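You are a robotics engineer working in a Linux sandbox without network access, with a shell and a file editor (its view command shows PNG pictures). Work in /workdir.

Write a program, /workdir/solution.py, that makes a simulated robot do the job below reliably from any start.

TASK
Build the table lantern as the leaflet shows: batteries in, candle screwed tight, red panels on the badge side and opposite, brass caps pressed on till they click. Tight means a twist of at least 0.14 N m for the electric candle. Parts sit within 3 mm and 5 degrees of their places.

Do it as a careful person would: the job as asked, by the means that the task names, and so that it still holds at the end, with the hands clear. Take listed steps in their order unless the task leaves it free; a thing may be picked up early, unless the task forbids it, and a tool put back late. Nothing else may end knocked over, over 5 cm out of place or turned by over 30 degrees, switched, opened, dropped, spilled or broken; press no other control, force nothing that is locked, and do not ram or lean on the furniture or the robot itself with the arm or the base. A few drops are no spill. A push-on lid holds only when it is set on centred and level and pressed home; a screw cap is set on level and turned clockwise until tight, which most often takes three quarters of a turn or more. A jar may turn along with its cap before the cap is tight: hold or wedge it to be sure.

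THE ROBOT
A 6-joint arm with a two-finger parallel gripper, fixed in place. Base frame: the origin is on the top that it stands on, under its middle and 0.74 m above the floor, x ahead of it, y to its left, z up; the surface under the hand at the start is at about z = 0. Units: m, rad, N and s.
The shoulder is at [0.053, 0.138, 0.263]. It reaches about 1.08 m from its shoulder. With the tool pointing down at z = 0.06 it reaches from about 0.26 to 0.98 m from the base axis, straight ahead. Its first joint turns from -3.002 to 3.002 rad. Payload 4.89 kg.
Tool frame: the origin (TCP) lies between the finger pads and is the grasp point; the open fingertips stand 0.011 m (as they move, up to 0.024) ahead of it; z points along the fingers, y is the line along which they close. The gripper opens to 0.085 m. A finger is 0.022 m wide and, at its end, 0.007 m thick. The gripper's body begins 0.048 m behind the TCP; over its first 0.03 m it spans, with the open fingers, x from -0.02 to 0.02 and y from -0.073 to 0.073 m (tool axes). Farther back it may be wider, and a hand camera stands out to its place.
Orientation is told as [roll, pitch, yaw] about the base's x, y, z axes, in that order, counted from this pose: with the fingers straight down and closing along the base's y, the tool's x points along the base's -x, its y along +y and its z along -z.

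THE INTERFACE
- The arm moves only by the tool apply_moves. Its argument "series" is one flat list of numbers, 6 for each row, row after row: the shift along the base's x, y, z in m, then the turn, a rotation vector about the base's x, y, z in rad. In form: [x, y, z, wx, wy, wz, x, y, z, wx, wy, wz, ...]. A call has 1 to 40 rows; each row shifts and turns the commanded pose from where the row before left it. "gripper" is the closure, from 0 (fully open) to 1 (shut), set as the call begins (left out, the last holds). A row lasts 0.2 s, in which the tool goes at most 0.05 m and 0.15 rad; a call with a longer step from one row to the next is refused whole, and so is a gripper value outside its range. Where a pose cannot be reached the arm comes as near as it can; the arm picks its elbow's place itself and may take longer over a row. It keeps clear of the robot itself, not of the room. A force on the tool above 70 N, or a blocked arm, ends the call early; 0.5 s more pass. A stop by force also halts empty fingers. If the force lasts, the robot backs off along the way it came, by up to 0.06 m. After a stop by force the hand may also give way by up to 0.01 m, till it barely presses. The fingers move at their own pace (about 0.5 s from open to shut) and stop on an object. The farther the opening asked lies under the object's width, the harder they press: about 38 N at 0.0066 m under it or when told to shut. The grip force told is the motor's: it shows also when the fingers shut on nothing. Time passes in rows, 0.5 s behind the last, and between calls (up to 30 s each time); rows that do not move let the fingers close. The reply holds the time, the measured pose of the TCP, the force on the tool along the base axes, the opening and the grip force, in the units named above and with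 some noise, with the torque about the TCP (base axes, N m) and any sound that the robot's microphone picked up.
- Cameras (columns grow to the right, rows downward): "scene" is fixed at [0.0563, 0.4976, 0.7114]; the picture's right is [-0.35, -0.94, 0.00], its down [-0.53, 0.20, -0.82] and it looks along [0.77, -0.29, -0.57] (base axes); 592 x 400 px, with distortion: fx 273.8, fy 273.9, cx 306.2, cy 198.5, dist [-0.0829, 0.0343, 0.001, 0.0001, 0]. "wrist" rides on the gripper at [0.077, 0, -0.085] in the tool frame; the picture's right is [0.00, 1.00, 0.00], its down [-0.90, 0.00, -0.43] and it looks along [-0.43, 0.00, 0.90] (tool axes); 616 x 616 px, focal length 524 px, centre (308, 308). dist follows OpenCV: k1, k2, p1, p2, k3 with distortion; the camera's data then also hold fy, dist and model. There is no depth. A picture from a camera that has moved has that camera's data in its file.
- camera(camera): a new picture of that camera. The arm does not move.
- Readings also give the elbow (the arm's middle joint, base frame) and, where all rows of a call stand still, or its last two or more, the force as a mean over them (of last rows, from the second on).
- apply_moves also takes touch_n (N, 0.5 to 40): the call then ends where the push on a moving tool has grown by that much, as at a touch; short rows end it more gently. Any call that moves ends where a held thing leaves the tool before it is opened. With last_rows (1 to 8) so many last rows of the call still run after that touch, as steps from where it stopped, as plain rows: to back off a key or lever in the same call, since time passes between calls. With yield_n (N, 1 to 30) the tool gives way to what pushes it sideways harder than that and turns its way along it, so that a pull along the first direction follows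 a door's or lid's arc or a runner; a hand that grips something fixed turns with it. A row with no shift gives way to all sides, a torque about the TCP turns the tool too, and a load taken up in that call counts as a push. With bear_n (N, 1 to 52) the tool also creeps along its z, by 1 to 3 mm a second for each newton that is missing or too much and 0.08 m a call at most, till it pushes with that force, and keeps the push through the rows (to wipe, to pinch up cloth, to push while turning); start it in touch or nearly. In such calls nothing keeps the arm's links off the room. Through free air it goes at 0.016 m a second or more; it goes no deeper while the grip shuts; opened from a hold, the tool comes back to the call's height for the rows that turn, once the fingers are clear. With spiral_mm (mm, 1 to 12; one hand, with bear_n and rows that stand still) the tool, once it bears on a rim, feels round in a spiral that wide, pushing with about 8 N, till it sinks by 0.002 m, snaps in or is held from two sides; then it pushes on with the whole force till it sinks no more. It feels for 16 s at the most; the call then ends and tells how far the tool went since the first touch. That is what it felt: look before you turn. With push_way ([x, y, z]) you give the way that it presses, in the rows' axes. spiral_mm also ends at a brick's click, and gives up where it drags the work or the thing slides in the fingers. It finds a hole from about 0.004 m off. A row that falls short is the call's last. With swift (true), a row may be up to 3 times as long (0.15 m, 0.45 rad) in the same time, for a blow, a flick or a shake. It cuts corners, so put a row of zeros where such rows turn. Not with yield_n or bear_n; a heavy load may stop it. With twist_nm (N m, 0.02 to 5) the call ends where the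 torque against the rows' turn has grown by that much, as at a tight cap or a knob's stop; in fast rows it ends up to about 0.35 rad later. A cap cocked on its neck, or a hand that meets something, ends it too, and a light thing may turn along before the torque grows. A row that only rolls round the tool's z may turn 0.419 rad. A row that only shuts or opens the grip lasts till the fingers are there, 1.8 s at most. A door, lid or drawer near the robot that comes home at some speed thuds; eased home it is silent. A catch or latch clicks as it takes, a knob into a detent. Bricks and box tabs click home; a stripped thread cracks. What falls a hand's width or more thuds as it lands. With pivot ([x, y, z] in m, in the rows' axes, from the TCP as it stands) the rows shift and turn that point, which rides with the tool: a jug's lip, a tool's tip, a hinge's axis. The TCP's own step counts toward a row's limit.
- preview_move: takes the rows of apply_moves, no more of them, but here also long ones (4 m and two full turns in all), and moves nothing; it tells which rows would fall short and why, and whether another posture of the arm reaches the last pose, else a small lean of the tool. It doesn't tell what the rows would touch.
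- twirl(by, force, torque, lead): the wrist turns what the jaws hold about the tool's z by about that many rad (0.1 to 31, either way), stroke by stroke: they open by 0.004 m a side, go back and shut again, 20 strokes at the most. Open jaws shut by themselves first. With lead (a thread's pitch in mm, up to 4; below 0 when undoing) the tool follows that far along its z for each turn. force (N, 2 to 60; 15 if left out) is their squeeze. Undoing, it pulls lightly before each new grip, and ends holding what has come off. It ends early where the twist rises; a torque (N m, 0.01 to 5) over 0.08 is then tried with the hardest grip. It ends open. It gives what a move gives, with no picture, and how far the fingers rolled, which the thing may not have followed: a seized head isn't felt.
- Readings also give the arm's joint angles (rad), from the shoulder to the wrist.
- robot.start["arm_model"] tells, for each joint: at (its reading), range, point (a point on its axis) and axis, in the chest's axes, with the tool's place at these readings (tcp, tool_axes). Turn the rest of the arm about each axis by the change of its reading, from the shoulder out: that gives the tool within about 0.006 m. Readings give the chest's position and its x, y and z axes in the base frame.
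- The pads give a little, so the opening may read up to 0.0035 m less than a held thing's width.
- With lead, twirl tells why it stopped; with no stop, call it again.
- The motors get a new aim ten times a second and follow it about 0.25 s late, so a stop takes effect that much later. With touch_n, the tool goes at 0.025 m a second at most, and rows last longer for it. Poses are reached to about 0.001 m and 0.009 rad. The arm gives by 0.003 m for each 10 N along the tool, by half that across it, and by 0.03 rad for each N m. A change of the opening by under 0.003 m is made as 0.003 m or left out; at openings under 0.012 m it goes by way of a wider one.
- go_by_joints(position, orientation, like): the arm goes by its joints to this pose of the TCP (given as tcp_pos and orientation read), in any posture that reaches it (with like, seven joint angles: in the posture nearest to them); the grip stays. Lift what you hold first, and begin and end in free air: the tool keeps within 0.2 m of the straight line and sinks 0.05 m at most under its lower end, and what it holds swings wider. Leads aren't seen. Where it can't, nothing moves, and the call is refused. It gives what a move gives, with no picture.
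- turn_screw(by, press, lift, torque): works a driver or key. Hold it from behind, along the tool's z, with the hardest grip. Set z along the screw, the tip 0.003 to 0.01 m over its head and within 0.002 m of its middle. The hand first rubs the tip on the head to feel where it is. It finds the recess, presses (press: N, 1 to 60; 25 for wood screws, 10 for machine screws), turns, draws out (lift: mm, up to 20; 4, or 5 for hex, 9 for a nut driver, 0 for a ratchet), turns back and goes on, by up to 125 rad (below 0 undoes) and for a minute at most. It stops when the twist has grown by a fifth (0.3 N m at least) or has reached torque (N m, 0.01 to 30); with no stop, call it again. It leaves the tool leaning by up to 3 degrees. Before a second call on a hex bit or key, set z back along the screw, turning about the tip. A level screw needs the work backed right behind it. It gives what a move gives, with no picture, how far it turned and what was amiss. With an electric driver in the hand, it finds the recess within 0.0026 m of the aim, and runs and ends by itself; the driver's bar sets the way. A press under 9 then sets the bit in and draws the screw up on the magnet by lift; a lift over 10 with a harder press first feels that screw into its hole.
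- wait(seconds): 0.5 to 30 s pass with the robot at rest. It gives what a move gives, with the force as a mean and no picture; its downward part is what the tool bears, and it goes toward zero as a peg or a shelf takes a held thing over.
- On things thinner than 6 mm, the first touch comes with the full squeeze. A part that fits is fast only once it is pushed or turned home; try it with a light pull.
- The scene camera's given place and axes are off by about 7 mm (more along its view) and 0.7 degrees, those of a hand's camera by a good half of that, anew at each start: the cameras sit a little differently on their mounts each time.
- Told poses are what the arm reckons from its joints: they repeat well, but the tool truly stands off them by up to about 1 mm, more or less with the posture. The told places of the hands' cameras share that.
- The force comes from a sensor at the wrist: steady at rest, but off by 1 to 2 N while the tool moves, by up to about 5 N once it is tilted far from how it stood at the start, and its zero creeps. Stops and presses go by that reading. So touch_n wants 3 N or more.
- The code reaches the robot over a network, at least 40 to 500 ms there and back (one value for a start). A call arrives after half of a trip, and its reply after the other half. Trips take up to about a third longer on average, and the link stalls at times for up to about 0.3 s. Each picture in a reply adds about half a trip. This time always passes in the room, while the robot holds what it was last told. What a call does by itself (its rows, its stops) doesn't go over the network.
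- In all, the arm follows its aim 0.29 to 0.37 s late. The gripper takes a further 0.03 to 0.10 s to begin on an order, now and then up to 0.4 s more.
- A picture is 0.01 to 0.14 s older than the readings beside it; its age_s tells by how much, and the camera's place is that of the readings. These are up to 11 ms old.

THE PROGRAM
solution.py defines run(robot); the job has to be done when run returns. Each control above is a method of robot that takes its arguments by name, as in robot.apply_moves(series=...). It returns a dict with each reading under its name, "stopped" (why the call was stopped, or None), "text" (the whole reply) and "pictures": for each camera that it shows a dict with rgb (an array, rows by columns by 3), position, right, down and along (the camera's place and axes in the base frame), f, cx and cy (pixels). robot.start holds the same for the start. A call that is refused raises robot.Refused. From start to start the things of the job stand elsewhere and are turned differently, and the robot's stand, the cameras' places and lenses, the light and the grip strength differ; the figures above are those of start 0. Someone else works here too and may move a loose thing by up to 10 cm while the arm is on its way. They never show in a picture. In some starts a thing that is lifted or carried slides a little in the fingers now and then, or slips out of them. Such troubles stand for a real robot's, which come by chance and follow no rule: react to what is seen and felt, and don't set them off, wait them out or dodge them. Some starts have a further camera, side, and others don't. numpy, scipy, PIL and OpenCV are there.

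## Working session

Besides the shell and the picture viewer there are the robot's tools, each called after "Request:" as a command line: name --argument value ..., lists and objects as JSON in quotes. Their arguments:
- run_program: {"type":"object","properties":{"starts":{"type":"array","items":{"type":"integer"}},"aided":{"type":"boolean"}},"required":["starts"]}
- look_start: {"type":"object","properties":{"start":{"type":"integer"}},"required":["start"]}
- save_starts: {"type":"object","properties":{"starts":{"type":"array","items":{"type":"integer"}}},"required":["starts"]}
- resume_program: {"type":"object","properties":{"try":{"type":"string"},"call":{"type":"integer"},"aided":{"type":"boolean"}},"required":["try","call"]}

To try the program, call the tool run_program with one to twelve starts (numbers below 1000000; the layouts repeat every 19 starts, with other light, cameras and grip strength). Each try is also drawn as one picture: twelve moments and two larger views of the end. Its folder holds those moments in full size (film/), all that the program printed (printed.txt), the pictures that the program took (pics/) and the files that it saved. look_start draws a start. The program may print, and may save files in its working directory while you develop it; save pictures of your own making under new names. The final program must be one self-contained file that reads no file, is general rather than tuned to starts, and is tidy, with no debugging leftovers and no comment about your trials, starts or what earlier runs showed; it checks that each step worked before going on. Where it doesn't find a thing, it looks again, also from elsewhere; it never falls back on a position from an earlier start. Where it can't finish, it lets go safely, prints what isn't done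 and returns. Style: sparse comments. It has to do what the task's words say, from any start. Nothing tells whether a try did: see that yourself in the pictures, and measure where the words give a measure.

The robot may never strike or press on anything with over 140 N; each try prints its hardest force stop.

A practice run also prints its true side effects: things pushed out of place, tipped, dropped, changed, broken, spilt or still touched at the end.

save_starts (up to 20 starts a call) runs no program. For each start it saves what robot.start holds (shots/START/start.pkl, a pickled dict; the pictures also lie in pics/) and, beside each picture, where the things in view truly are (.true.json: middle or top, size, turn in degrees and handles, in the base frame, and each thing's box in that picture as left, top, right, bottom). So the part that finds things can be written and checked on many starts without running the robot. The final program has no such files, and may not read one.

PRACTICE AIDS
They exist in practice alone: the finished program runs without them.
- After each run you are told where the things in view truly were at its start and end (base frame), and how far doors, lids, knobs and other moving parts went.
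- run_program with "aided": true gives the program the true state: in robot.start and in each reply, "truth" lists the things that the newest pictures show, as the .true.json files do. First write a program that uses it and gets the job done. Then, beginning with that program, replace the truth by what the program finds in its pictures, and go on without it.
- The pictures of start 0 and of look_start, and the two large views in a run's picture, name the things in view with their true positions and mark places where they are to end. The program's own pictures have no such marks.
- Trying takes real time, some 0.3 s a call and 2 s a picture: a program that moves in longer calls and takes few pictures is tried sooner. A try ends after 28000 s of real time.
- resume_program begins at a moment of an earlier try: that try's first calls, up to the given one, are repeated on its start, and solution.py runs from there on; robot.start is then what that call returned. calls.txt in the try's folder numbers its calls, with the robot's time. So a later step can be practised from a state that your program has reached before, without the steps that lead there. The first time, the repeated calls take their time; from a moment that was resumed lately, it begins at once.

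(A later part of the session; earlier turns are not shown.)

Request:
run_program --starts '[1012,1013,1014,1015,1016,1017]'

```text
start 1012: the program ran to its end; ended at 1337 s after 485 calls; force stops 0; side effects: none; picture: runs/059_start1012/film.png
truly, at the start (base frame, m): lantern base middle [0.613, -0.31, 0.048], turned -173.0 degrees; lantern battery middle [0.796, -0.224, 0.045], turned 29.0 degrees; lantern battery middle [0.878, -0.162, 0.045], turned 173.0 degrees; grooved post middle [0.59, -0.148, 0.122], turned 90.0 degrees; grooved post middle [0.59, -0.092, 0.122], turned 180.0 degrees; grooved post middle [0.59, -0.038, 0.122], turned 90.0 degrees; grooved post middle [0.59, 0.017, 0.122], turned 0.0 degrees; red paper panel middle [0.63, -0.665, 0.08], turned 180.0 degrees; lattice strip middle [0.795, -0.663, 0.043], turned 180.0 degrees; blue paper panel middle [0.63, -0.61, 0.08], turned -180.0 degrees; lattice strip middle [0.795, -0.608, 0.043], turned 180.0 degrees; red paper panel middle [0.63, -0.555, 0.08], turned 180.0 degrees; lattice strip middle [0.795, -0.553, 0.043], turned 180.0 degrees; blue paper panel middle [0.63, -0.495, 0.08], turned -180.0 degrees; lattice strip middle [0.795, -0.498, 0.043], turned 180.0 degrees; lantern top frame middle [0.79, 0.117, 0.045], turned -105.0 degrees
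truly, at the end (base frame, m): lantern base middle [0.613, -0.309, 0.048], turned -173.0 degrees; grooved post middle [0.678, -0.36, 0.131], turned 97.0 degrees; grooved post middle [0.664, -0.245, 0.131], turned -173.0 degrees; grooved post middle [0.563, -0.374, 0.131], turned 7.0 degrees; grooved post middle [0.548, -0.259, 0.131], turned -83.0 degrees; red paper panel middle [0.621, -0.367, 0.111], turned 7.0 degrees; blue paper panel middle [0.671, -0.302, 0.111], turned 97.0 degrees; lattice strip middle [0.671, -0.302, 0.186], turned 97.0 degrees; red paper panel middle [0.607, -0.252, 0.111], turned -173.0 degrees; lattice strip middle [0.621, -0.367, 0.186], turned 7.0 degrees; blue paper panel middle [0.555, -0.317, 0.111], turned -83.0 degrees; lattice strip middle [0.607, -0.252, 0.186], turned -173.0 degrees; lantern top frame middle [0.613, -0.309, 0.23], turned 7.0 degrees; electric candle middle [0.613, -0.309, 0.103], turned -83.0 degrees; corner cap middle [0.548, -0.259, 0.228], turned -112.0 degrees; corner cap middle [0.678, -0.36, 0.228], turned -112.0 degrees
setback: the battery has shifted
setback: the strip slipped out of the fingers
setback: the frame is not where it was
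the lantern is built

start 1013: the program ran to its end; ended at 1210 s after 481 calls; force stops 0; side effects: none; picture: runs/059_start1013/film.png
truly, at the start (base frame, m): lantern base middle [0.736, -0.372, 0.048], turned 68.0 degrees; lantern battery middle [0.892, -0.364, 0.045], turned 2.0 degrees; lantern battery middle [0.886, -0.276, 0.045], turned -49.0 degrees; grooved post middle [0.59, -0.198, 0.122], turned 90.0 degrees; grooved post middle [0.59, -0.142, 0.122], turned 180.0 degrees; grooved post middle [0.59, -0.088, 0.122], turned 90.0 degrees; grooved post middle [0.59, -0.033, 0.122], turned 0.0 degrees; red paper panel middle [0.63, -0.715, 0.08], turned 180.0 degrees; lattice strip middle [0.795, -0.713, 0.043], turned 180.0 degrees; blue paper panel middle [0.63, -0.66, 0.08], turned -180.0 degrees; lattice strip middle [0.795, -0.658, 0.043], turned 180.0 degrees; red paper panel middle [0.63, -0.605, 0.08], turned 180.0 degrees; lattice strip middle [0.795, -0.603, 0.043], turned 180.0 degrees; blue paper panel middle [0.63, -0.545, 0.08], turned -180.0 degrees; lattice strip middle [0.795, -0.548, 0.043], turned 180.0 degrees; lantern top frame middle [0.798, -0.008, 0.045], turned 170.0 degrees
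truly, at the end (base frame, m): lantern base middle [0.736, -0.372, 0.048], turned 68.0 degrees; grooved post middle [0.768, -0.448, 0.131], turned 68.0 degrees; grooved post middle [0.811, -0.34, 0.131], turned 159.0 degrees; grooved post middle [0.66, -0.404, 0.131], turned -22.0 degrees; grooved post middle [0.704, -0.297, 0.131], turned -112.0 degrees; red paper panel middle [0.79, -0.394, 0.111], turned 68.0 degrees; lattice strip middle [0.682, -0.35, 0.186], turned -112.0 degrees; blue paper panel middle [0.715, -0.426, 0.111], turned -22.0 degrees; lattice strip middle [0.79, -0.394, 0.186], turned 68.0 degrees; red paper panel middle [0.682, -0.351, 0.111], turned -112.0 degrees; lattice strip middle [0.714, -0.426, 0.186], turned -22.0 degrees; blue paper panel middle [0.758, -0.319, 0.111], turned -22.0 degrees; lattice strip middle [0.758, -0.319, 0.186], turned -22.0 degrees; lantern top frame middle [0.736, -0.372, 0.23], turned 68.0 degrees; electric candle middle [0.736, -0.372, 0.103], turned -73.0 degrees; corner cap middle [0.66, -0.404, 0.228], turned -112.0 degrees
the lantern is built

start 1014: the program ran to its end; ended at 1213 s after 445 calls; force stops 0; side effects: none; picture: runs/059_start1014/film.png
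truly, at the start (base frame, m): lantern base middle [0.764, -0.286, 0.048], turned 29.0 degrees; lantern battery middle [0.754, -0.09, 0.045], turned 65.0 degrees; lantern battery middle [0.494, -0.119, 0.045], turned -62.0 degrees; grooved post middle [0.59, -0.148, 0.122], turned 90.0 degrees; grooved post middle [0.59, -0.092, 0.122], turned 180.0 degrees; grooved post middle [0.59, -0.038, 0.122], turned 90.0 degrees; grooved post middle [0.59, 0.017, 0.122], turned 0.0 degrees; red paper panel middle [0.63, -0.665, 0.08], turned -180.0 degrees; lattice strip middle [0.795, -0.663, 0.043], turned -180.0 degrees; blue paper panel middle [0.63, -0.61, 0.08], turned -180.0 degrees; lattice strip middle [0.795, -0.608, 0.043], turned -180.0 degrees; red paper panel middle [0.63, -0.555, 0.08], turned -180.0 degrees; lattice strip middle [0.795, -0.553, 0.043], turned -180.0 degrees; blue paper panel middle [0.63, -0.495, 0.08], turned -180.0 degrees; lattice strip middle [0.795, -0.498, 0.043], turned -180.0 degrees; lantern top frame middle [0.774, 0.05, 0.045], turned 78.0 degrees
truly, at the end (base frame, m): lantern base middle [0.763, -0.285, 0.048], turned 29.0 degrees; lantern battery middle [0.771, -0.281, 0.08], turned 95.0 degrees; lantern battery middle [0.756, -0.29, 0.08], turned -78.0 degrees; grooved post middle [0.843, -0.308, 0.131], turned 119.0 degrees; grooved post middle [0.741, -0.364, 0.131], turned 29.0 degrees; grooved post middle [0.786, -0.206, 0.131], turned -151.0 degrees; grooved post middle [0.684, -0.263, 0.131], turned -61.0 degrees; red paper panel middle [0.791, -0.336, 0.111], turned 29.0 degrees; lattice strip middle [0.735, -0.235, 0.186], turned -151.0 degrees; blue paper panel middle [0.814, -0.257, 0.111], turned 119.0 degrees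; lattice strip middle [0.792, -0.336, 0.186], turned 29.0 degrees; red paper panel middle [0.735, -0.235, 0.111], turned -151.0 degrees; lattice strip middle [0.814, -0.257, 0.186], turned 119.0 degrees; blue paper panel middle [0.713, -0.313, 0.111], turned -61.0 degrees; lattice strip middle [0.713, -0.313, 0.186], turned -61.0 degrees; lantern top frame middle [0.764, -0.286, 0.23], turned 29.0 degrees
the lantern is built

start 1015: the program ran to its end; ended at 1334 s after 468 calls; force stops 0; side effects: none; picture: runs/059_start1015/film.png
truly, at the start (base frame, m): lantern base middle [0.683, -0.299, 0.048], turned 142.0 degrees; lantern battery middle [0.844, -0.232, 0.045], turned -56.0 degrees; lantern battery middle [0.881, -0.187, 0.045], turned 140.0 degrees; grooved post middle [0.59, -0.148, 0.122], turned 90.0 degrees; grooved post middle [0.59, -0.092, 0.122], turned 180.0 degrees; grooved post middle [0.59, -0.038, 0.122], turned 90.0 degrees; grooved post middle [0.59, 0.017, 0.122], turned 0.0 degrees; red paper panel middle [0.63, -0.665, 0.08], turned 180.0 degrees; lattice strip middle [0.795, -0.662, 0.043], turned 180.0 degrees; blue paper panel middle [0.63, -0.61, 0.08], turned -180.0 degrees; lattice strip middle [0.795, -0.607, 0.043], turned 180.0 degrees; red paper panel middle [0.63, -0.555, 0.08], turned 180.0 degrees; lattice strip middle [0.795, -0.552, 0.043], turned 180.0 degrees; blue paper panel middle [0.63, -0.495, 0.08], turned -180.0 degrees; lattice strip middle [0.795, -0.497, 0.043], turned 180.0 degrees; lantern top frame middle [0.744, 0.11, 0.045], turned -12.0 degrees
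truly, at the end (base frame, m): lantern base middle [0.682, -0.299, 0.048], turned 142.0 degrees; lantern battery middle [0.676, -0.294, 0.08], turned -93.0 degrees; lantern battery middle [0.689, -0.304, 0.08], turned -49.0 degrees; grooved post middle [0.692, -0.381, 0.131], turned 52.0 degrees; grooved post middle [0.764, -0.289, 0.131], turned 142.0 degrees; grooved post middle [0.673, -0.218, 0.131], turned -128.0 degrees; grooved post middle [0.601, -0.309, 0.131], turned -38.0 degrees; red paper panel middle [0.718, -0.254, 0.111], turned -38.0 degrees; lattice strip middle [0.637, -0.264, 0.186], turned -128.0 degrees; blue paper panel middle [0.728, -0.335, 0.111], turned 52.0 degrees; lattice strip middle [0.728, -0.335, 0.186], turned 52.0 degrees; red paper panel middle [0.647, -0.345, 0.111], turned -38.0 degrees; lattice strip middle [0.718, -0.254, 0.186], turned -38.0 degrees; blue paper panel middle [0.637, -0.264, 0.111], turned -128.0 degrees; lattice strip middle [0.647, -0.345, 0.186], turned -38.0 degrees; lantern top frame middle [0.682, -0.3, 0.23], turned -38.0 degrees
the lantern is built

start 1016: the program ran to its end; ended at 1194 s after 508 calls; force stops 0; side effects: none; picture: runs/059_start1016/film.png
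truly, at the start (base frame, m): lantern base middle [0.664, -0.369, 0.048], turned -115.0 degrees; lantern battery middle [0.821, -0.441, 0.045], turned -14.0 degrees; lantern battery middle [0.8, 0.044, 0.045], turned -24.0 degrees; grooved post middle [0.54, -0.148, 0.122], turned 90.0 degrees; grooved post middle [0.54, -0.092, 0.122], turned 180.0 degrees; grooved post middle [0.54, -0.038, 0.122], turned 90.0 degrees; grooved post middle [0.54, 0.017, 0.122], turned 0.0 degrees; red paper panel middle [0.58, -0.665, 0.08], turned 180.0 degrees; lattice strip middle [0.745, -0.663, 0.043], turned 180.0 degrees; blue paper panel middle [0.58, -0.61, 0.08], turned -180.0 degrees; lattice strip middle [0.745, -0.608, 0.043], turned 180.0 degrees; red paper panel middle [0.58, -0.555, 0.08], turned 180.0 degrees; lattice strip middle [0.745, -0.553, 0.043], turned 180.0 degrees; blue paper panel middle [0.58, -0.495, 0.08], turned -180.0 degrees; lattice strip middle [0.745, -0.498, 0.043], turned 180.0 degrees; lantern top frame middle [0.673, 0.035, 0.045], turned 81.0 degrees
truly, at the end (base frame, m): lantern base middle [0.744, -0.366, 0.048], turned -117.0 degrees; lantern battery middle [0.748, -0.359, 0.08], turned 65.0 degrees; lantern battery middle [0.741, -0.374, 0.08], turned -140.0 degrees; grooved post middle [0.822, -0.34, 0.131], turned 154.0 degrees; grooved post middle [0.718, -0.288, 0.131], turned -117.0 degrees; grooved post middle [0.77, -0.444, 0.131], turned 64.0 degrees; grooved post middle [0.666, -0.392, 0.131], turned -26.0 degrees; red paper panel middle [0.796, -0.392, 0.111], turned 63.0 degrees; lattice strip middle [0.718, -0.418, 0.186], turned 154.0 degrees; blue paper panel middle [0.77, -0.314, 0.111], turned -26.0 degrees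; lattice strip middle [0.77, -0.314, 0.186], turned 154.0 degrees; red paper panel middle [0.692, -0.341, 0.111], turned -116.0 degrees; lattice strip middle [0.796, -0.392, 0.186], turned 63.0 degrees; blue paper panel middle [0.718, -0.418, 0.111], turned -26.0 degrees; lattice strip middle [0.692, -0.341, 0.186], turned -116.0 degrees; lantern top frame middle [0.744, -0.366, 0.23], turned -117.0 degrees
setback: the lantern does not show where it was
setback: the panel is not where it was
the lantern is built

start 1017: the program ran to its end; ended at 1100 s after 471 calls; force stops 0; side effects: none; picture: runs/059_start1017/film.png
truly, at the start (base frame, m): lantern base middle [0.615, -0.355, 0.048], turned 99.0 degrees; lantern battery middle [0.544, -0.231, 0.045], turned -88.0 degrees; lantern battery middle [0.789, -0.389, 0.045], turned 154.0 degrees; grooved post middle [0.54, -0.148, 0.122], turned 90.0 degrees; grooved post middle [0.54, -0.092, 0.122], turned 180.0 degrees; grooved post middle [0.54, -0.038, 0.122], turned 90.0 degrees; grooved post middle [0.54, 0.017, 0.122], turned 0.0 degrees; red paper panel middle [0.58, -0.665, 0.08], turned 180.0 degrees; lattice strip middle [0.745, -0.663, 0.043], turned 180.0 degrees; blue paper panel middle [0.58, -0.61, 0.08], turned -180.0 degrees; lattice strip middle [0.745, -0.608, 0.043], turned 180.0 degrees; red paper panel middle [0.58, -0.555, 0.08], turned 180.0 degrees; lattice strip middle [0.745, -0.553, 0.043], turned 180.0 degrees; blue paper panel middle [0.58, -0.495, 0.08], turned -180.0 degrees; lattice strip middle [0.745, -0.498, 0.043], turned 180.0 degrees; lantern top frame middle [0.691, 0.142, 0.045], turned -116.0 degrees
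truly, at the end (base frame, m): lantern base middle [0.615, -0.354, 0.048], turned 99.0 degrees; grooved post middle [0.681, -0.403, 0.131], turned 99.0 degrees; grooved post middle [0.663, -0.288, 0.131], turned -171.0 degrees; grooved post middle [0.567, -0.421, 0.131], turned 9.0 degrees; grooved post middle [0.549, -0.306, 0.131], turned -81.0 degrees; red paper panel middle [0.673, -0.345, 0.111], turned 99.0 degrees; lattice strip middle [0.558, -0.364, 0.186], turned -81.0 degrees; blue paper panel middle [0.624, -0.412, 0.111], turned 9.0 degrees; lattice strip middle [0.672, -0.345, 0.186], turned 99.0 degrees; red paper panel middle [0.558, -0.363, 0.111], turned -81.0 degrees; blue paper panel middle [0.606, -0.297, 0.111], turned -171.0 degrees; lantern top frame middle [0.615, -0.354, 0.23], turned 99.0 degrees; electric candle middle [0.615, -0.354, 0.103], turned -118.0 degrees; corner cap middle [0.567, -0.421, 0.228], turned -128.0 degrees; corner cap middle [0.681, -0.403, 0.228], turned -96.0 degrees; corner cap middle [0.549, -0.307, 0.228], turned -110.0 degrees
the lantern is built
```

Request:
run_program --starts '[1018,1019,1020,1021,1022,1023]'

```text
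start 1018: the program ran to its end; ended at 1215 s after 476 calls; force stops 0; side effects: none; picture: runs/060_start1018/film.png
truly, at the start (base frame, m): lantern base middle [0.668, -0.306, 0.048], turned -162.0 degrees; lantern battery middle [0.81, -0.438, 0.045], turned 70.0 degrees; lantern battery middle [0.753, -0.154, 0.045], turned -74.0 degrees; grooved post middle [0.59, -0.148, 0.122], turned 90.0 degrees; grooved post middle [0.59, -0.092, 0.122], turned 180.0 degrees; grooved post middle [0.59, -0.038, 0.122], turned 90.0 degrees; grooved post middle [0.59, 0.017, 0.122], turned 0.0 degrees; red paper panel middle [0.63, -0.665, 0.08], turned 180.0 degrees; lattice strip middle [0.795, -0.662, 0.043], turned 180.0 degrees; blue paper panel middle [0.63, -0.61, 0.08], turned -180.0 degrees; lattice strip middle [0.795, -0.607, 0.043], turned 180.0 degrees; red paper panel middle [0.63, -0.555, 0.08], turned 180.0 degrees; lattice strip middle [0.795, -0.552, 0.043], turned 180.0 degrees; blue paper panel middle [0.63, -0.495, 0.08], turned -180.0 degrees; lattice strip middle [0.795, -0.497, 0.043], turned 180.0 degrees; lantern top frame middle [0.815, -0.006, 0.045], turned 78.0 degrees
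truly, at the end (base frame, m): lantern base middle [0.667, -0.305, 0.048], turned -162.0 degrees; grooved post middle [0.74, -0.343, 0.131], turned 108.0 degrees; grooved post middle [0.705, -0.232, 0.131], turned -162.0 degrees; grooved post middle [0.629, -0.379, 0.131], turned 18.0 degrees; grooved post middle [0.594, -0.268, 0.131], turned -72.0 degrees; red paper panel middle [0.685, -0.361, 0.111], turned 18.0 degrees; lattice strip middle [0.612, -0.324, 0.186], turned -72.0 degrees; blue paper panel middle [0.723, -0.288, 0.111], turned 108.0 degrees; lattice strip middle [0.723, -0.288, 0.186], turned 107.0 degrees; red paper panel middle [0.65, -0.25, 0.111], turned -162.0 degrees; lattice strip middle [0.685, -0.361, 0.186], turned 18.0 degrees; blue paper panel middle [0.612, -0.324, 0.111], turned -72.0 degrees; lattice strip middle [0.65, -0.25, 0.186], turned -162.0 degrees; lantern top frame middle [0.667, -0.306, 0.23], turned -162.0 degrees; electric candle middle [0.667, -0.305, 0.103], turned -139.0 degrees; corner cap middle [0.705, -0.232, 0.228], turned 107.0 degrees
setback: the lantern does not show where it was
setback: the candle has to be taken anew
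the lantern is built

start 1019: the program ran to its end; ended at 1368 s after 535 calls; force stops 0; side effects: none; picture: runs/060_start1019/film.png
truly, at the start (base frame, m): lantern base middle [0.721, -0.385, 0.048], turned 85.0 degrees; lantern battery middle [0.665, -0.246, 0.045], turned 69.0 degrees; lantern battery middle [0.653, -0.173, 0.045], turned -110.0 degrees; grooved post middle [0.54, -0.148, 0.122], turned 90.0 degrees; grooved post middle [0.54, -0.092, 0.122], turned 180.0 degrees; grooved post middle [0.54, -0.038, 0.122], turned 90.0 degrees; grooved post middle [0.54, 0.017, 0.122], turned 0.0 degrees; red paper panel middle [0.58, -0.665, 0.08], turned 180.0 degrees; lattice strip middle [0.745, -0.663, 0.043], turned 180.0 degrees; blue paper panel middle [0.58, -0.61, 0.08], turned -180.0 degrees; lattice strip middle [0.745, -0.608, 0.043], turned 180.0 degrees; red paper panel middle [0.58, -0.555, 0.08], turned 180.0 degrees; lattice strip middle [0.745, -0.553, 0.043], turned 180.0 degrees; blue paper panel middle [0.58, -0.495, 0.08], turned -180.0 degrees; lattice strip middle [0.745, -0.498, 0.043], turned 180.0 degrees; lantern top frame middle [0.707, 0.007, 0.045], turned -61.0 degrees
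truly, at the end (base frame, m): lantern base middle [0.721, -0.359, 0.048], turned 85.0 degrees; grooved post middle [0.774, -0.422, 0.131], turned 85.0 degrees; grooved post middle [0.784, -0.306, 0.131], turned 175.0 degrees; grooved post middle [0.659, -0.412, 0.131], turned -5.0 degrees; grooved post middle [0.668, -0.296, 0.131], turned -94.0 degrees; red paper panel middle [0.779, -0.364, 0.111], turned 85.0 degrees; lattice strip middle [0.779, -0.364, 0.186], turned 85.0 degrees; blue paper panel middle [0.716, -0.417, 0.111], turned -4.0 degrees; lattice strip middle [0.716, -0.417, 0.186], turned -4.0 degrees; red paper panel middle [0.664, -0.355, 0.111], turned -95.0 degrees; lattice strip middle [0.726, -0.301, 0.186], turned 176.0 degrees; blue paper panel middle [0.726, -0.301, 0.111], turned 175.0 degrees; lattice strip middle [0.664, -0.355, 0.186], turned -95.0 degrees; lantern top frame middle [0.722, -0.359, 0.23], turned -95.0 degrees; electric candle middle [0.721, -0.359, 0.103], turned -102.0 degrees; corner cap middle [0.784, -0.306, 0.228], turned -50.0 degrees
setback: the cap does not go into its seat
setback: the cap does not go into its seat
setback: no free way for the arm
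setback: the cap is not home
the lantern is built

start 1020: the program ran to its end; ended at 1018 s after 427 calls; force stops 0; side effects: none; picture: runs/060_start1020/film.png
truly, at the start (base frame, m): lantern base middle [0.606, -0.343, 0.048], turned -36.0 degrees; lantern battery middle [0.75, -0.351, 0.045], turned -146.0 degrees; lantern battery middle [0.746, -0.162, 0.045], turned 178.0 degrees; grooved post middle [0.54, -0.148, 0.122], turned 90.0 degrees; grooved post middle [0.54, -0.092, 0.122], turned 180.0 degrees; grooved post middle [0.54, -0.038, 0.122], turned 90.0 degrees; grooved post middle [0.54, 0.017, 0.122], turned 0.0 degrees; red paper panel middle [0.58, -0.665, 0.08], turned 180.0 degrees; lattice strip middle [0.745, -0.663, 0.043], turned 180.0 degrees; blue paper panel middle [0.58, -0.61, 0.08], turned -180.0 degrees; lattice strip middle [0.745, -0.608, 0.043], turned 180.0 degrees; red paper panel middle [0.58, -0.555, 0.08], turned 180.0 degrees; lattice strip middle [0.745, -0.553, 0.043], turned 180.0 degrees; blue paper panel middle [0.58, -0.495, 0.08], turned -180.0 degrees; lattice strip middle [0.745, -0.498, 0.043], turned 180.0 degrees; lantern top frame middle [0.694, 0.042, 0.045], turned 92.0 degrees
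truly, at the end (base frame, m): lantern base middle [0.606, -0.343, 0.048], turned -36.0 degrees; lantern battery middle [0.613, -0.348, 0.08], turned -176.0 degrees; lantern battery middle [0.599, -0.338, 0.08], turned 142.0 degrees; grooved post middle [0.687, -0.331, 0.131], turned 144.0 degrees; grooved post middle [0.594, -0.262, 0.131], turned -126.0 degrees; grooved post middle [0.619, -0.424, 0.131], turned 53.0 degrees; grooved post middle [0.525, -0.355, 0.131], turned -36.0 degrees; red paper panel middle [0.641, -0.297, 0.111], turned -36.0 degrees; lattice strip middle [0.653, -0.378, 0.186], turned 53.0 degrees; blue paper panel middle [0.653, -0.378, 0.111], turned 54.0 degrees; lattice strip middle [0.641, -0.297, 0.186], turned -36.0 degrees; red paper panel middle [0.572, -0.39, 0.111], turned -36.0 degrees; lattice strip middle [0.572, -0.39, 0.186], turned -37.0 degrees; blue paper panel middle [0.559, -0.309, 0.111], turned -126.0 degrees; lattice strip middle [0.559, -0.309, 0.186], turned -126.0 degrees; lantern top frame middle [0.606, -0.343, 0.23], turned -36.0 degrees
the lantern is built

start 1021: the program ran to its end; ended at 1198 s after 527 calls; force stops 0; side effects: none; picture: runs/060_start1021/film.png
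truly, at the start (base frame, m): lantern base middle [0.741, -0.263, 0.048], turned -72.0 degrees; lantern battery middle [0.675, 0.121, 0.045], turned 56.0 degrees; lantern battery middle [0.699, -0.139, 0.045], turned 109.0 degrees; grooved post middle [0.59, -0.148, 0.122], turned 90.0 degrees; grooved post middle [0.59, -0.092, 0.122], turned 180.0 degrees; grooved post middle [0.59, -0.038, 0.122], turned 90.0 degrees; grooved post middle [0.59, 0.017, 0.122], turned 0.0 degrees; red paper panel middle [0.63, -0.665, 0.08], turned 180.0 degrees; lattice strip middle [0.795, -0.663, 0.043], turned 180.0 degrees; blue paper panel middle [0.63, -0.61, 0.08], turned -180.0 degrees; lattice strip middle [0.795, -0.608, 0.043], turned 180.0 degrees; red paper panel middle [0.63, -0.555, 0.08], turned 180.0 degrees; lattice strip middle [0.795, -0.553, 0.043], turned 180.0 degrees; blue paper panel middle [0.63, -0.495, 0.08], turned -180.0 degrees; lattice strip middle [0.795, -0.498, 0.043], turned 180.0 degrees; lantern top frame middle [0.81, 0.013, 0.045], turned 92.0 degrees
truly, at the end (base frame, m): lantern base middle [0.754, -0.29, 0.048], turned -71.0 degrees; lantern battery middle [0.757, -0.298, 0.08], turned 8.0 degrees; grooved post middle [0.828, -0.326, 0.131], turned 109.0 degrees; grooved post middle [0.79, -0.216, 0.131], turned -161.0 degrees; grooved post middle [0.718, -0.364, 0.131], turned 19.0 degrees; grooved post middle [0.68, -0.254, 0.131], turned -71.0 degrees; red paper panel middle [0.808, -0.271, 0.111], turned 109.0 degrees; lattice strip middle [0.699, -0.309, 0.186], turned -71.0 degrees; blue paper panel middle [0.773, -0.345, 0.111], turned 19.0 degrees; lattice strip middle [0.809, -0.271, 0.186], turned 109.0 degrees; red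 paper panel middle [0.699, -0.309, 0.111], turned -71.0 degrees; lattice strip middle [0.773, -0.345, 0.186], turned 19.0 degrees; blue paper panel middle [0.735, -0.235, 0.111], turned -161.0 degrees; lattice strip middle [0.735, -0.235, 0.186], turned -161.0 degrees; lantern top frame middle [0.754, -0.29, 0.23], turned -71.0 degrees; electric candle middle [0.754, -0.29, 0.103], turned -100.0 degrees
setback: the base is not where it was seen
the lantern is built

start 1022: the program ran to its end; ended at 1400 s after 507 calls; force stops 0; side effects: none; picture: runs/060_start1022/film.png
truly, at the start (base frame, m): lantern base middle [0.67, -0.324, 0.048], turned 72.0 degrees; lantern battery middle [0.546, -0.188, 0.045], turned 18.0 degrees; lantern battery middle [0.87, -0.393, 0.045], turned 156.0 degrees; grooved post middle [0.59, -0.148, 0.122], turned 90.0 degrees; grooved post middle [0.59, -0.092, 0.122], turned 180.0 degrees; grooved post middle [0.59, -0.038, 0.122], turned 90.0 degrees; grooved post middle [0.59, 0.017, 0.122], turned 0.0 degrees; red paper panel middle [0.63, -0.665, 0.08], turned 180.0 degrees; lattice strip middle [0.795, -0.663, 0.043], turned 180.0 degrees; blue paper panel middle [0.63, -0.61, 0.08], turned -180.0 degrees; lattice strip middle [0.795, -0.608, 0.043], turned 180.0 degrees; red paper panel middle [0.63, -0.555, 0.08], turned 180.0 degrees; lattice strip middle [0.795, -0.553, 0.043], turned 180.0 degrees; blue paper panel middle [0.63, -0.495, 0.08], turned -180.0 degrees; lattice strip middle [0.795, -0.498, 0.043], turned 180.0 degrees; lantern top frame middle [0.758, 0.012, 0.045], turned -136.0 degrees
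truly, at the end (base frame, m): lantern base middle [0.67, -0.324, 0.048], turned 71.0 degrees; lantern battery middle [0.673, -0.316, 0.081], turned 165.0 degrees; lantern battery middle [0.667, -0.332, 0.08], turned -132.0 degrees; grooved post middle [0.706, -0.397, 0.131], turned 71.0 degrees; grooved post middle [0.743, -0.287, 0.131], turned 161.0 degrees; grooved post middle [0.596, -0.36, 0.131], turned -19.0 degrees; grooved post middle [0.633, -0.25, 0.131], turned -109.0 degrees; red paper panel middle [0.725, -0.342, 0.111], turned 71.0 degrees; lattice strip middle [0.615, -0.305, 0.186], turned -109.0 degrees; blue paper panel middle [0.651, -0.379, 0.111], turned -19.0 degrees; lattice strip middle [0.725, -0.342, 0.186], turned 71.0 degrees; red paper panel middle [0.615, -0.305, 0.111], turned -109.0 degrees; lattice strip middle [0.651, -0.379, 0.186], turned -18.0 degrees; blue paper panel middle [0.688, -0.269, 0.111], turned -18.0 degrees; lattice strip middle [0.688, -0.269, 0.186], turned -18.0 degrees; lantern top frame middle [0.669, -0.324, 0.23], turned 71.0 degrees
setback: stopped in row 5: the held thing left the tool; the commanded pose is now the measured one
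setback: the strip slipped out of the fingers
the lantern is built

start 1023: the program ran to its end; ended at 1116 s after 451 calls; force stops 0; side effects: none; picture: runs/060_start1023/film.png
truly, at the start (base frame, m): lantern base middle [0.716, -0.311, 0.048], turned 26.0 degrees; lantern battery middle [0.654, 0.116, 0.045], turned -105.0 degrees; lantern battery middle [0.795, -0.061, 0.045], turned -115.0 degrees; grooved post middle [0.59, -0.148, 0.122], turned 90.0 degrees; grooved post middle [0.59, -0.092, 0.122], turned 180.0 degrees; grooved post middle [0.59, -0.038, 0.122], turned 90.0 degrees; grooved post middle [0.59, 0.017, 0.122], turned 0.0 degrees; red paper panel middle [0.63, -0.665, 0.08], turned 180.0 degrees; lattice strip middle [0.795, -0.663, 0.043], turned 180.0 degrees; blue paper panel middle [0.63, -0.61, 0.08], turned -180.0 degrees; lattice strip middle [0.795, -0.608, 0.043], turned 180.0 degrees; red paper panel middle [0.63, -0.555, 0.08], turned 180.0 degrees; lattice strip middle [0.795, -0.553, 0.043], turned 180.0 degrees; blue paper panel middle [0.63, -0.495, 0.08], turned -180.0 degrees; lattice strip middle [0.795, -0.498, 0.043], turned 180.0 degrees; lantern top frame middle [0.797, 0.093, 0.045], turned -118.0 degrees
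truly, at the end (base frame, m): lantern base middle [0.716, -0.311, 0.048], turned 26.0 degrees; lantern battery middle [0.723, -0.307, 0.08], turned -89.0 degrees; grooved post middle [0.793, -0.338, 0.131], turned 116.0 degrees; grooved post middle [0.743, -0.233, 0.131], turned -154.0 degrees; grooved post middle [0.689, -0.388, 0.131], turned 26.0 degrees; grooved post middle [0.638, -0.283, 0.131], turned -64.0 degrees; red paper panel middle [0.741, -0.363, 0.111], turned 26.0 degrees; lattice strip middle [0.691, -0.258, 0.186], turned -154.0 degrees; blue paper panel middle [0.768, -0.286, 0.111], turned 116.0 degrees; lattice strip middle [0.741, -0.363, 0.186], turned 26.0 degrees; red paper panel middle [0.691, -0.258, 0.111], turned -154.0 degrees; lattice strip middle [0.768, -0.285, 0.186], turned 116.0 degrees; blue paper panel middle [0.664, -0.336, 0.111], turned -64.0 degrees; lattice strip middle [0.663, -0.336, 0.186], turned -65.0 degrees; lantern top frame middle [0.715, -0.31, 0.23], turned -154.0 degrees; electric candle middle [0.716, -0.311, 0.103], turned -98.0 degrees
the lantern is built
```

View /workdir/runs/060_start1019/film.png

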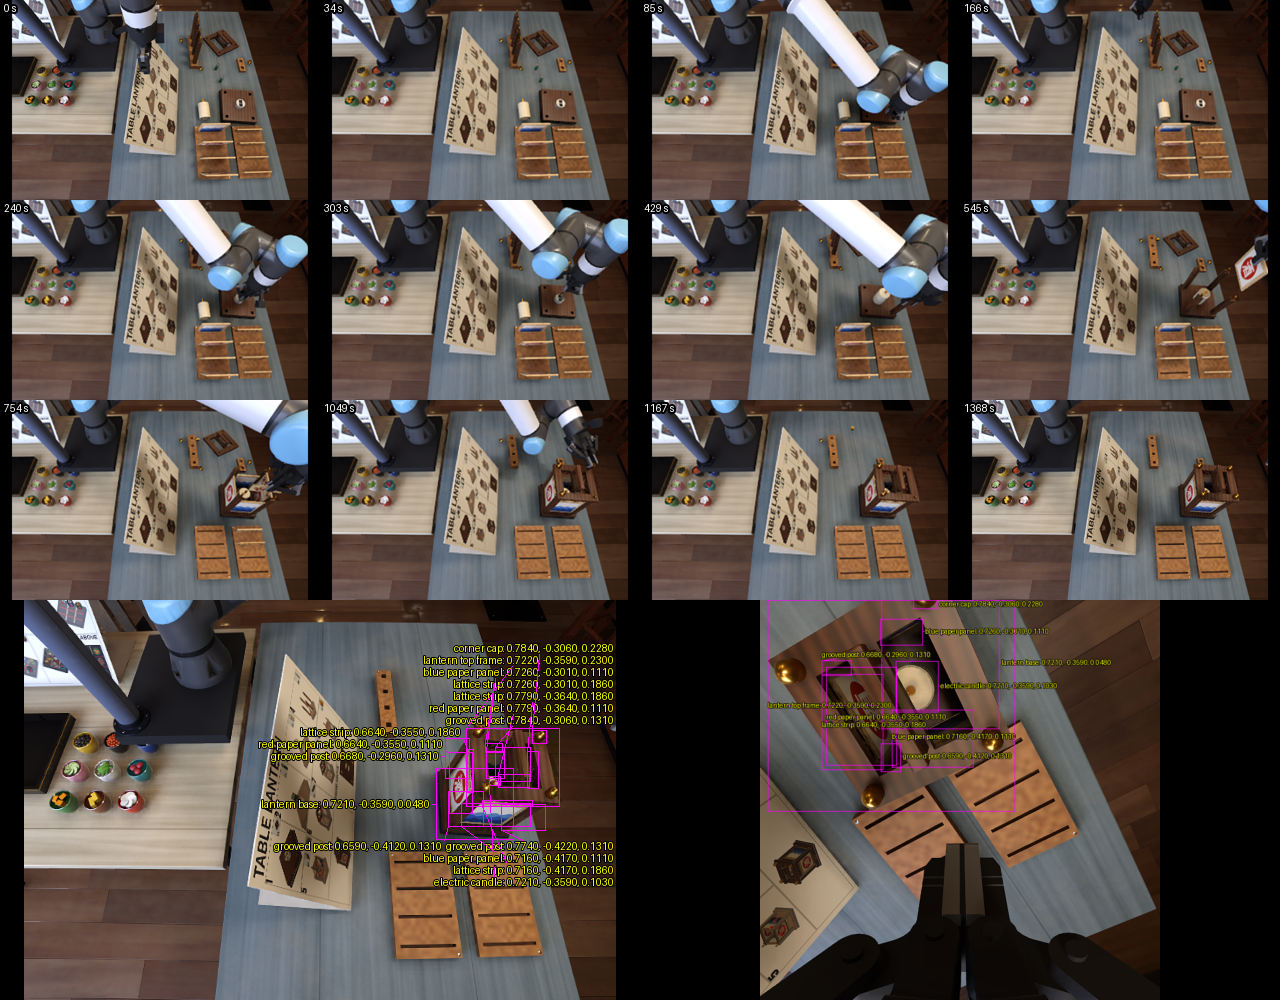

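```bash
cd /workdir && cat build.py; cat mp.py; cat full.py; ls runs/060_start1019 runs/060_start1019/film; for r in runs/059_* runs/060_*; do echo $r $(tail -1 $r/calls.txt | cut -c1-100); done; sed -n 1,400p src/k_job.py
```

```text
"""build.py [final | script.py [run_dir call]]"""
import glob,sys,pickle,re
s=''.join(open(f).read() for f in sorted(glob.glob('/workdir/src/[a-y]_*.py')))
a=sys.argv[1:]
if not a or a[0]=='final':
    s=''.join(l for l in s.splitlines(True) if not l.rstrip().endswith('# DEV'))
else:
    s+='\n\n'+open('/workdir/harness.py').read()
    if len(a)>1:
        d=glob.glob(f'/workdir/runs/{a[1]}*')[0]; n=int(a[2])
        f=glob.glob(f'{d}/st{n:03d}.pkl'); st=pickle.load(open(f[0],'rb')) if f else pickle.load(open(f'{d}/v{n:03d}.pkl','rb'))['state']
        s+=f'\nSTATE={st!r}\nCALLS[0]={n}\n'
    else: s+='\nSTATE=None\n'
    s+=open(a[0]).read()
open('/workdir/solution.py','w').write(s)
import sys,glob,cv2,numpy as np
ims=[]
for a in sys.argv[1:]:
    r,ns=a.split(':'); d=glob.glob(f'runs/{r}*')[0]
    for n in ns.split(','):
        f=sorted(glob.glob(d+'/pics/*wrist.png'))[int(n)] if n[0]=='-' else f'{d}/pics/{int(n):03d}_wrist.png'
        im=cv2.resize(cv2.imread(f),(380,380),interpolation=cv2.INTER_AREA); cv2.putText(im,r[-4:]+' '+f[-13:-10],(4,16),0,.5,(0,255,255),1); ims.append(im)
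c=min(len(ims),4 if len(ims) in(4,7,8) else 3)
while len(ims)%c: ims.append(0*ims[0])
cv2.imwrite('v/a.png',np.vstack([np.hstack(ims[i:i+c]) for i in range(0,len(ims),c)]))
def run(robot):
    w = Builder(Counted(robot))
    if STATE: restore(w, STATE)
    att = w.attempt; n = [0]
    def attempt(a, *k):
        r = att(a, *k); n[0] += w.unsettled and a == w.step
        if n[0] > 14: raise SystemError('dev stop')
        return r
    w.attempt = attempt
    try:
        w.build(); w.finish()
    except SystemError: pass
    except Exception:
        log(traceback.format_exc()); raise
    log('END', w.arm.reading['time_s'], time.process_time())
runs/060_start1019:
calls.txt
film
film.png
pics
printed.txt
solution.py

runs/060_start1019/film:
00_0s.png
01_34s.png
02_85s.png
03_166s.png
04_240s.png
05_303s.png
06_429s.png
07_545s.png
08_754s.png
09_1049s.png
10_1167s.png
11_1368s.png
runs/059_start1012 485 1336.7 s apply_moves
runs/059_start1013 481 1210.4 s apply_moves
runs/059_start1014 445 1213.0 s apply_moves
runs/059_start1015 468 1333.6 s apply_moves
runs/059_start1016 508 1193.6 s apply_moves
runs/059_start1017 471 1099.8 s apply_moves
runs/060_start1018 476 1215.3 s apply_moves
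runs/060_start1019 535 1367.9 s apply_moves
runs/060_start1020 427 1018.0 s apply_moves
runs/060_start1021 527 1198.4 s apply_moves
runs/060_start1022 507 1399.6 s apply_moves
runs/060_start1023 451 1115.6 s apply_moves


# ---------------------------------------------------------------- the job

class Builder(Handler):
    def __init__(self, robot):
        super().__init__(robot)
        self.making_room = [self.place_base, self.place_base, self.clear_caps]
        self.chores = [self.take_stock, *self.making_room]
        self.leaflet_due, self.unsettled = {}, False

    def seats_for(self, part):
        """The empty seats that suit a part, the farthest first."""
        return sorted((seat for seat in self.free_seats(part.kind) if seat.red == part.red),
                      key=lambda seat: -np.hypot(*(self.base.pose @ seat.pose)[:2, 3]))

    def goals(self, part):
        return [self.base.pose @ seat.pose for seat in self.seats_for(part)], CLEAR[part.kind] + HEADROOM

    def take_stock(self):
        views = self.look_round()
        for leaflet in self.scene.all("leaflet"):
            if shoulder_gap(leaflet) < 0.011:
                self.nudge(leaflet)
                views = self.look_round()
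        self.find_parts(views)

    def nudge(self, leaflet):
        """Draws the leaflet just out of the circle that the arm's shoulder sweeps."""
        steps = itertools.product(np.arange(-10, 11) * 0.01, np.arange(-3, 4) * 0.006, np.arange(-3, 4) * 0.04)
        planner = self.planner(leaflet)
        for T in planner.slides(steps, lambda P: shoulder_gap(Thing("leaflet", P)) > 0.02):
            if planner.slide(T):
                if not near(T, leaflet.pose, 0.015, 0.1):
                    self.leaflet_due.setdefault(None, leaflet.pose)
                return self.slide(leaflet, T)

    def place_base(self):
        """Slides the base to where it has room. It may not follow fully, so this chore comes twice."""
        T = roomy_place(self.base, self.scene.but(self.base), self.scene.table)
        if max(apart(T, self.base.pose)) > 0.005:
            self.slide(self.base, T)
            self.base_moved = True

    def follow_lantern(self):
        """Finds the lantern again. If the bare base has gone elsewhere, room has to be made anew."""
        before = self.base.pose
        self.find_lantern()
        if not self.seated and not near(before, self.base.pose, 0.015, 0.15):
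            self.chores = list(self.making_room)

    def clear_caps(self):
        """Moves away caps that the finished lantern would shut in."""
        walls = lantern(self.base.pose, "post", "panel", "strip", "frame")
        staying = [t for t in self.scene.things if t.kind not in NEEDED] + walls
        for cap in self.scene.all("cap"):
            if not Planner(cap, staying, self.scene.table).can_take():
                move = self.planner(cap).detour(*self.goals(cap), walls)
                if move:
                    self.take(cap, move)
                    self.set_down(move.end)

    def pick(self, parts):
        """Takes one of these parts for its seat, or else puts one in a handier place. Returns whether it did."""
        for part in parts:
            move = self.planner(part).move(part.pose, *self.goals(part))
            if move:
                self.take(part, move)
                return True
        for part in parts:
            move = self.planner(part).handier(*self.goals(part))
            if move:
                self.take(part, move)
                self.set_down(move.end)
                return True
        return False

    def fetch(self, kind):
        """Takes a part of this kind, or else brings one nearer to being taken. Fallen parts come first."""
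        parts = sorted((t for t in self.scene.all(kind) if not t.seat), key=lambda t: -np.hypot(*t.pose[:2, 3]))
        fallen = [part for part in parts if part.astray]
        if self.pick(fallen) or self.pick([part for part in parts if not part.astray]):
            return
        if self.make_way(parts, lambda planner: planner.first_move(*self.goals(planner.part))):
            return
        for part in fallen:
            stroke = self.planner(part).stroke()
            if stroke:
                self.shove(part, stroke)
                return
        if not self.make_way(fallen, Planner.stroke):
            for part in parts:
                part.astray = kind not in ROUND
            raise Trouble(f"no {kind} can be reached")

    def make_way(self, parts, solve):
        """Draws the leaflet aside if that opens a way to one of the parts. Returns whether it did."""
        for part, leaflet in itertools.product(parts, self.scene.all("leaflet")):
            T = self.planner(part).leaflet_aside(leaflet, solve)
            if T is not None:
                self.leaflet_due.setdefault(None if part.kind in ("frame", "cap") else "frame", leaflet.pose)
                self.slide(leaflet, T)
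                return True
        return False

    def return_leaflet(self, stage):
        """Puts the leaflet where it is due once this kind of part is next, or at the end for None."""
        self.slide(self.scene.all("leaflet")[0], self.leaflet_due[stage])
        del self.leaflet_due[stage]

    def secure(self, part):
        """Screws or presses a seated part home."""
        if part.kind == "candle":
            self.screw(part)
        else:
            self.press(part)
        part.secured = True

    def short_of(self, kind):
        """Whether a missing part has to be sought now. Small ones can wait until their fellows are seated."""
        known = self.scene.all(kind)
        return len(known) < NEEDED[kind] and (kind not in ROUND or all(t.seat for t in known))

    def step(self):
        """Does the next thing that the job needs. Returns False once nothing is left."""
        loose = [t for t in self.seated if not t.secured]
        kind = next((seat.kind for seat in self.free_seats()), None)
        if self.base_moved and self.take_stock not in self.chores:
            self.follow_lantern()
        elif self.held and self.held.kind == kind and not self.chores:
            self.insert(self.seats_for(self.held))
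        elif self.held:
            self.set_down()
        elif self.last_seen:
            self.restock(next(iter(self.last_seen)))
        elif self.chores:
            self.chores[0]()
            self.chores.pop(0)
        elif loose:
            self.secure(loose[0])
        elif kind in self.leaflet_due:
            self.return_leaflet(kind)
        elif kind is None:
            return False
        elif self.short_of(kind):
            self.restock(kind)
        else:
            self.fetch(kind)
        return True

    def attempt(self, action, *arguments):
        """The action's result, or True after printing why it failed."""
        try:
            return action(*arguments)
        except (Trouble, self.arm.robot.Refused) as trouble:
            print("setback:", trouble)
            log('SETBACK', trouble)  # DEV
            self.unsettled = True
            return True

    def recover(self):
        """Takes stock after a setback. Where the arm has touched something, the leaflet's place is in doubt."""
        self.attempt(self.check_grip)
        self.attempt(self.get_clear)
        if self.arm.leant:
            self.attempt(self.withdraw)
            self.last_seen["leaflet"] = None
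        self.unsettled = self.arm.leant = False

    def build(self):
        done = fruitless = 0
        while fruitless < PATIENCE and self.attempt(self.step):
            fruitless += 3 if self.unsettled else 1
            if self.unsettled or self.arm.leant:
                self.recover()
            if sum(t.secured for t in self.seated) > done:
                done, fruitless, self.tried = done + 1, 0, []
            save(self)  # DEV

    def finish(self):
        if self.held:
            self.attempt(self.set_down)
        for stage in ("frame", None):
            if stage in self.leaflet_due and not self.held:
                self.attempt(self.return_leaflet, stage)
        self.attempt(self.withdraw)
        home = [t.seat for t in self.seated if t.secured]
        missing = collections.Counter(seat.kind for seat in SEATS if seat not in home)
        undone = [f"{count} x {kind} not fitted" for kind, count in missing.items()]
        undone += ["leaflet not put back"] * bool(self.leaflet_due)
        print("not done: " + ", ".join(undone) if undone else "the lantern is built")


def run(robot):
    builder = Builder(robot)
    builder.build()
    builder.finish()
```

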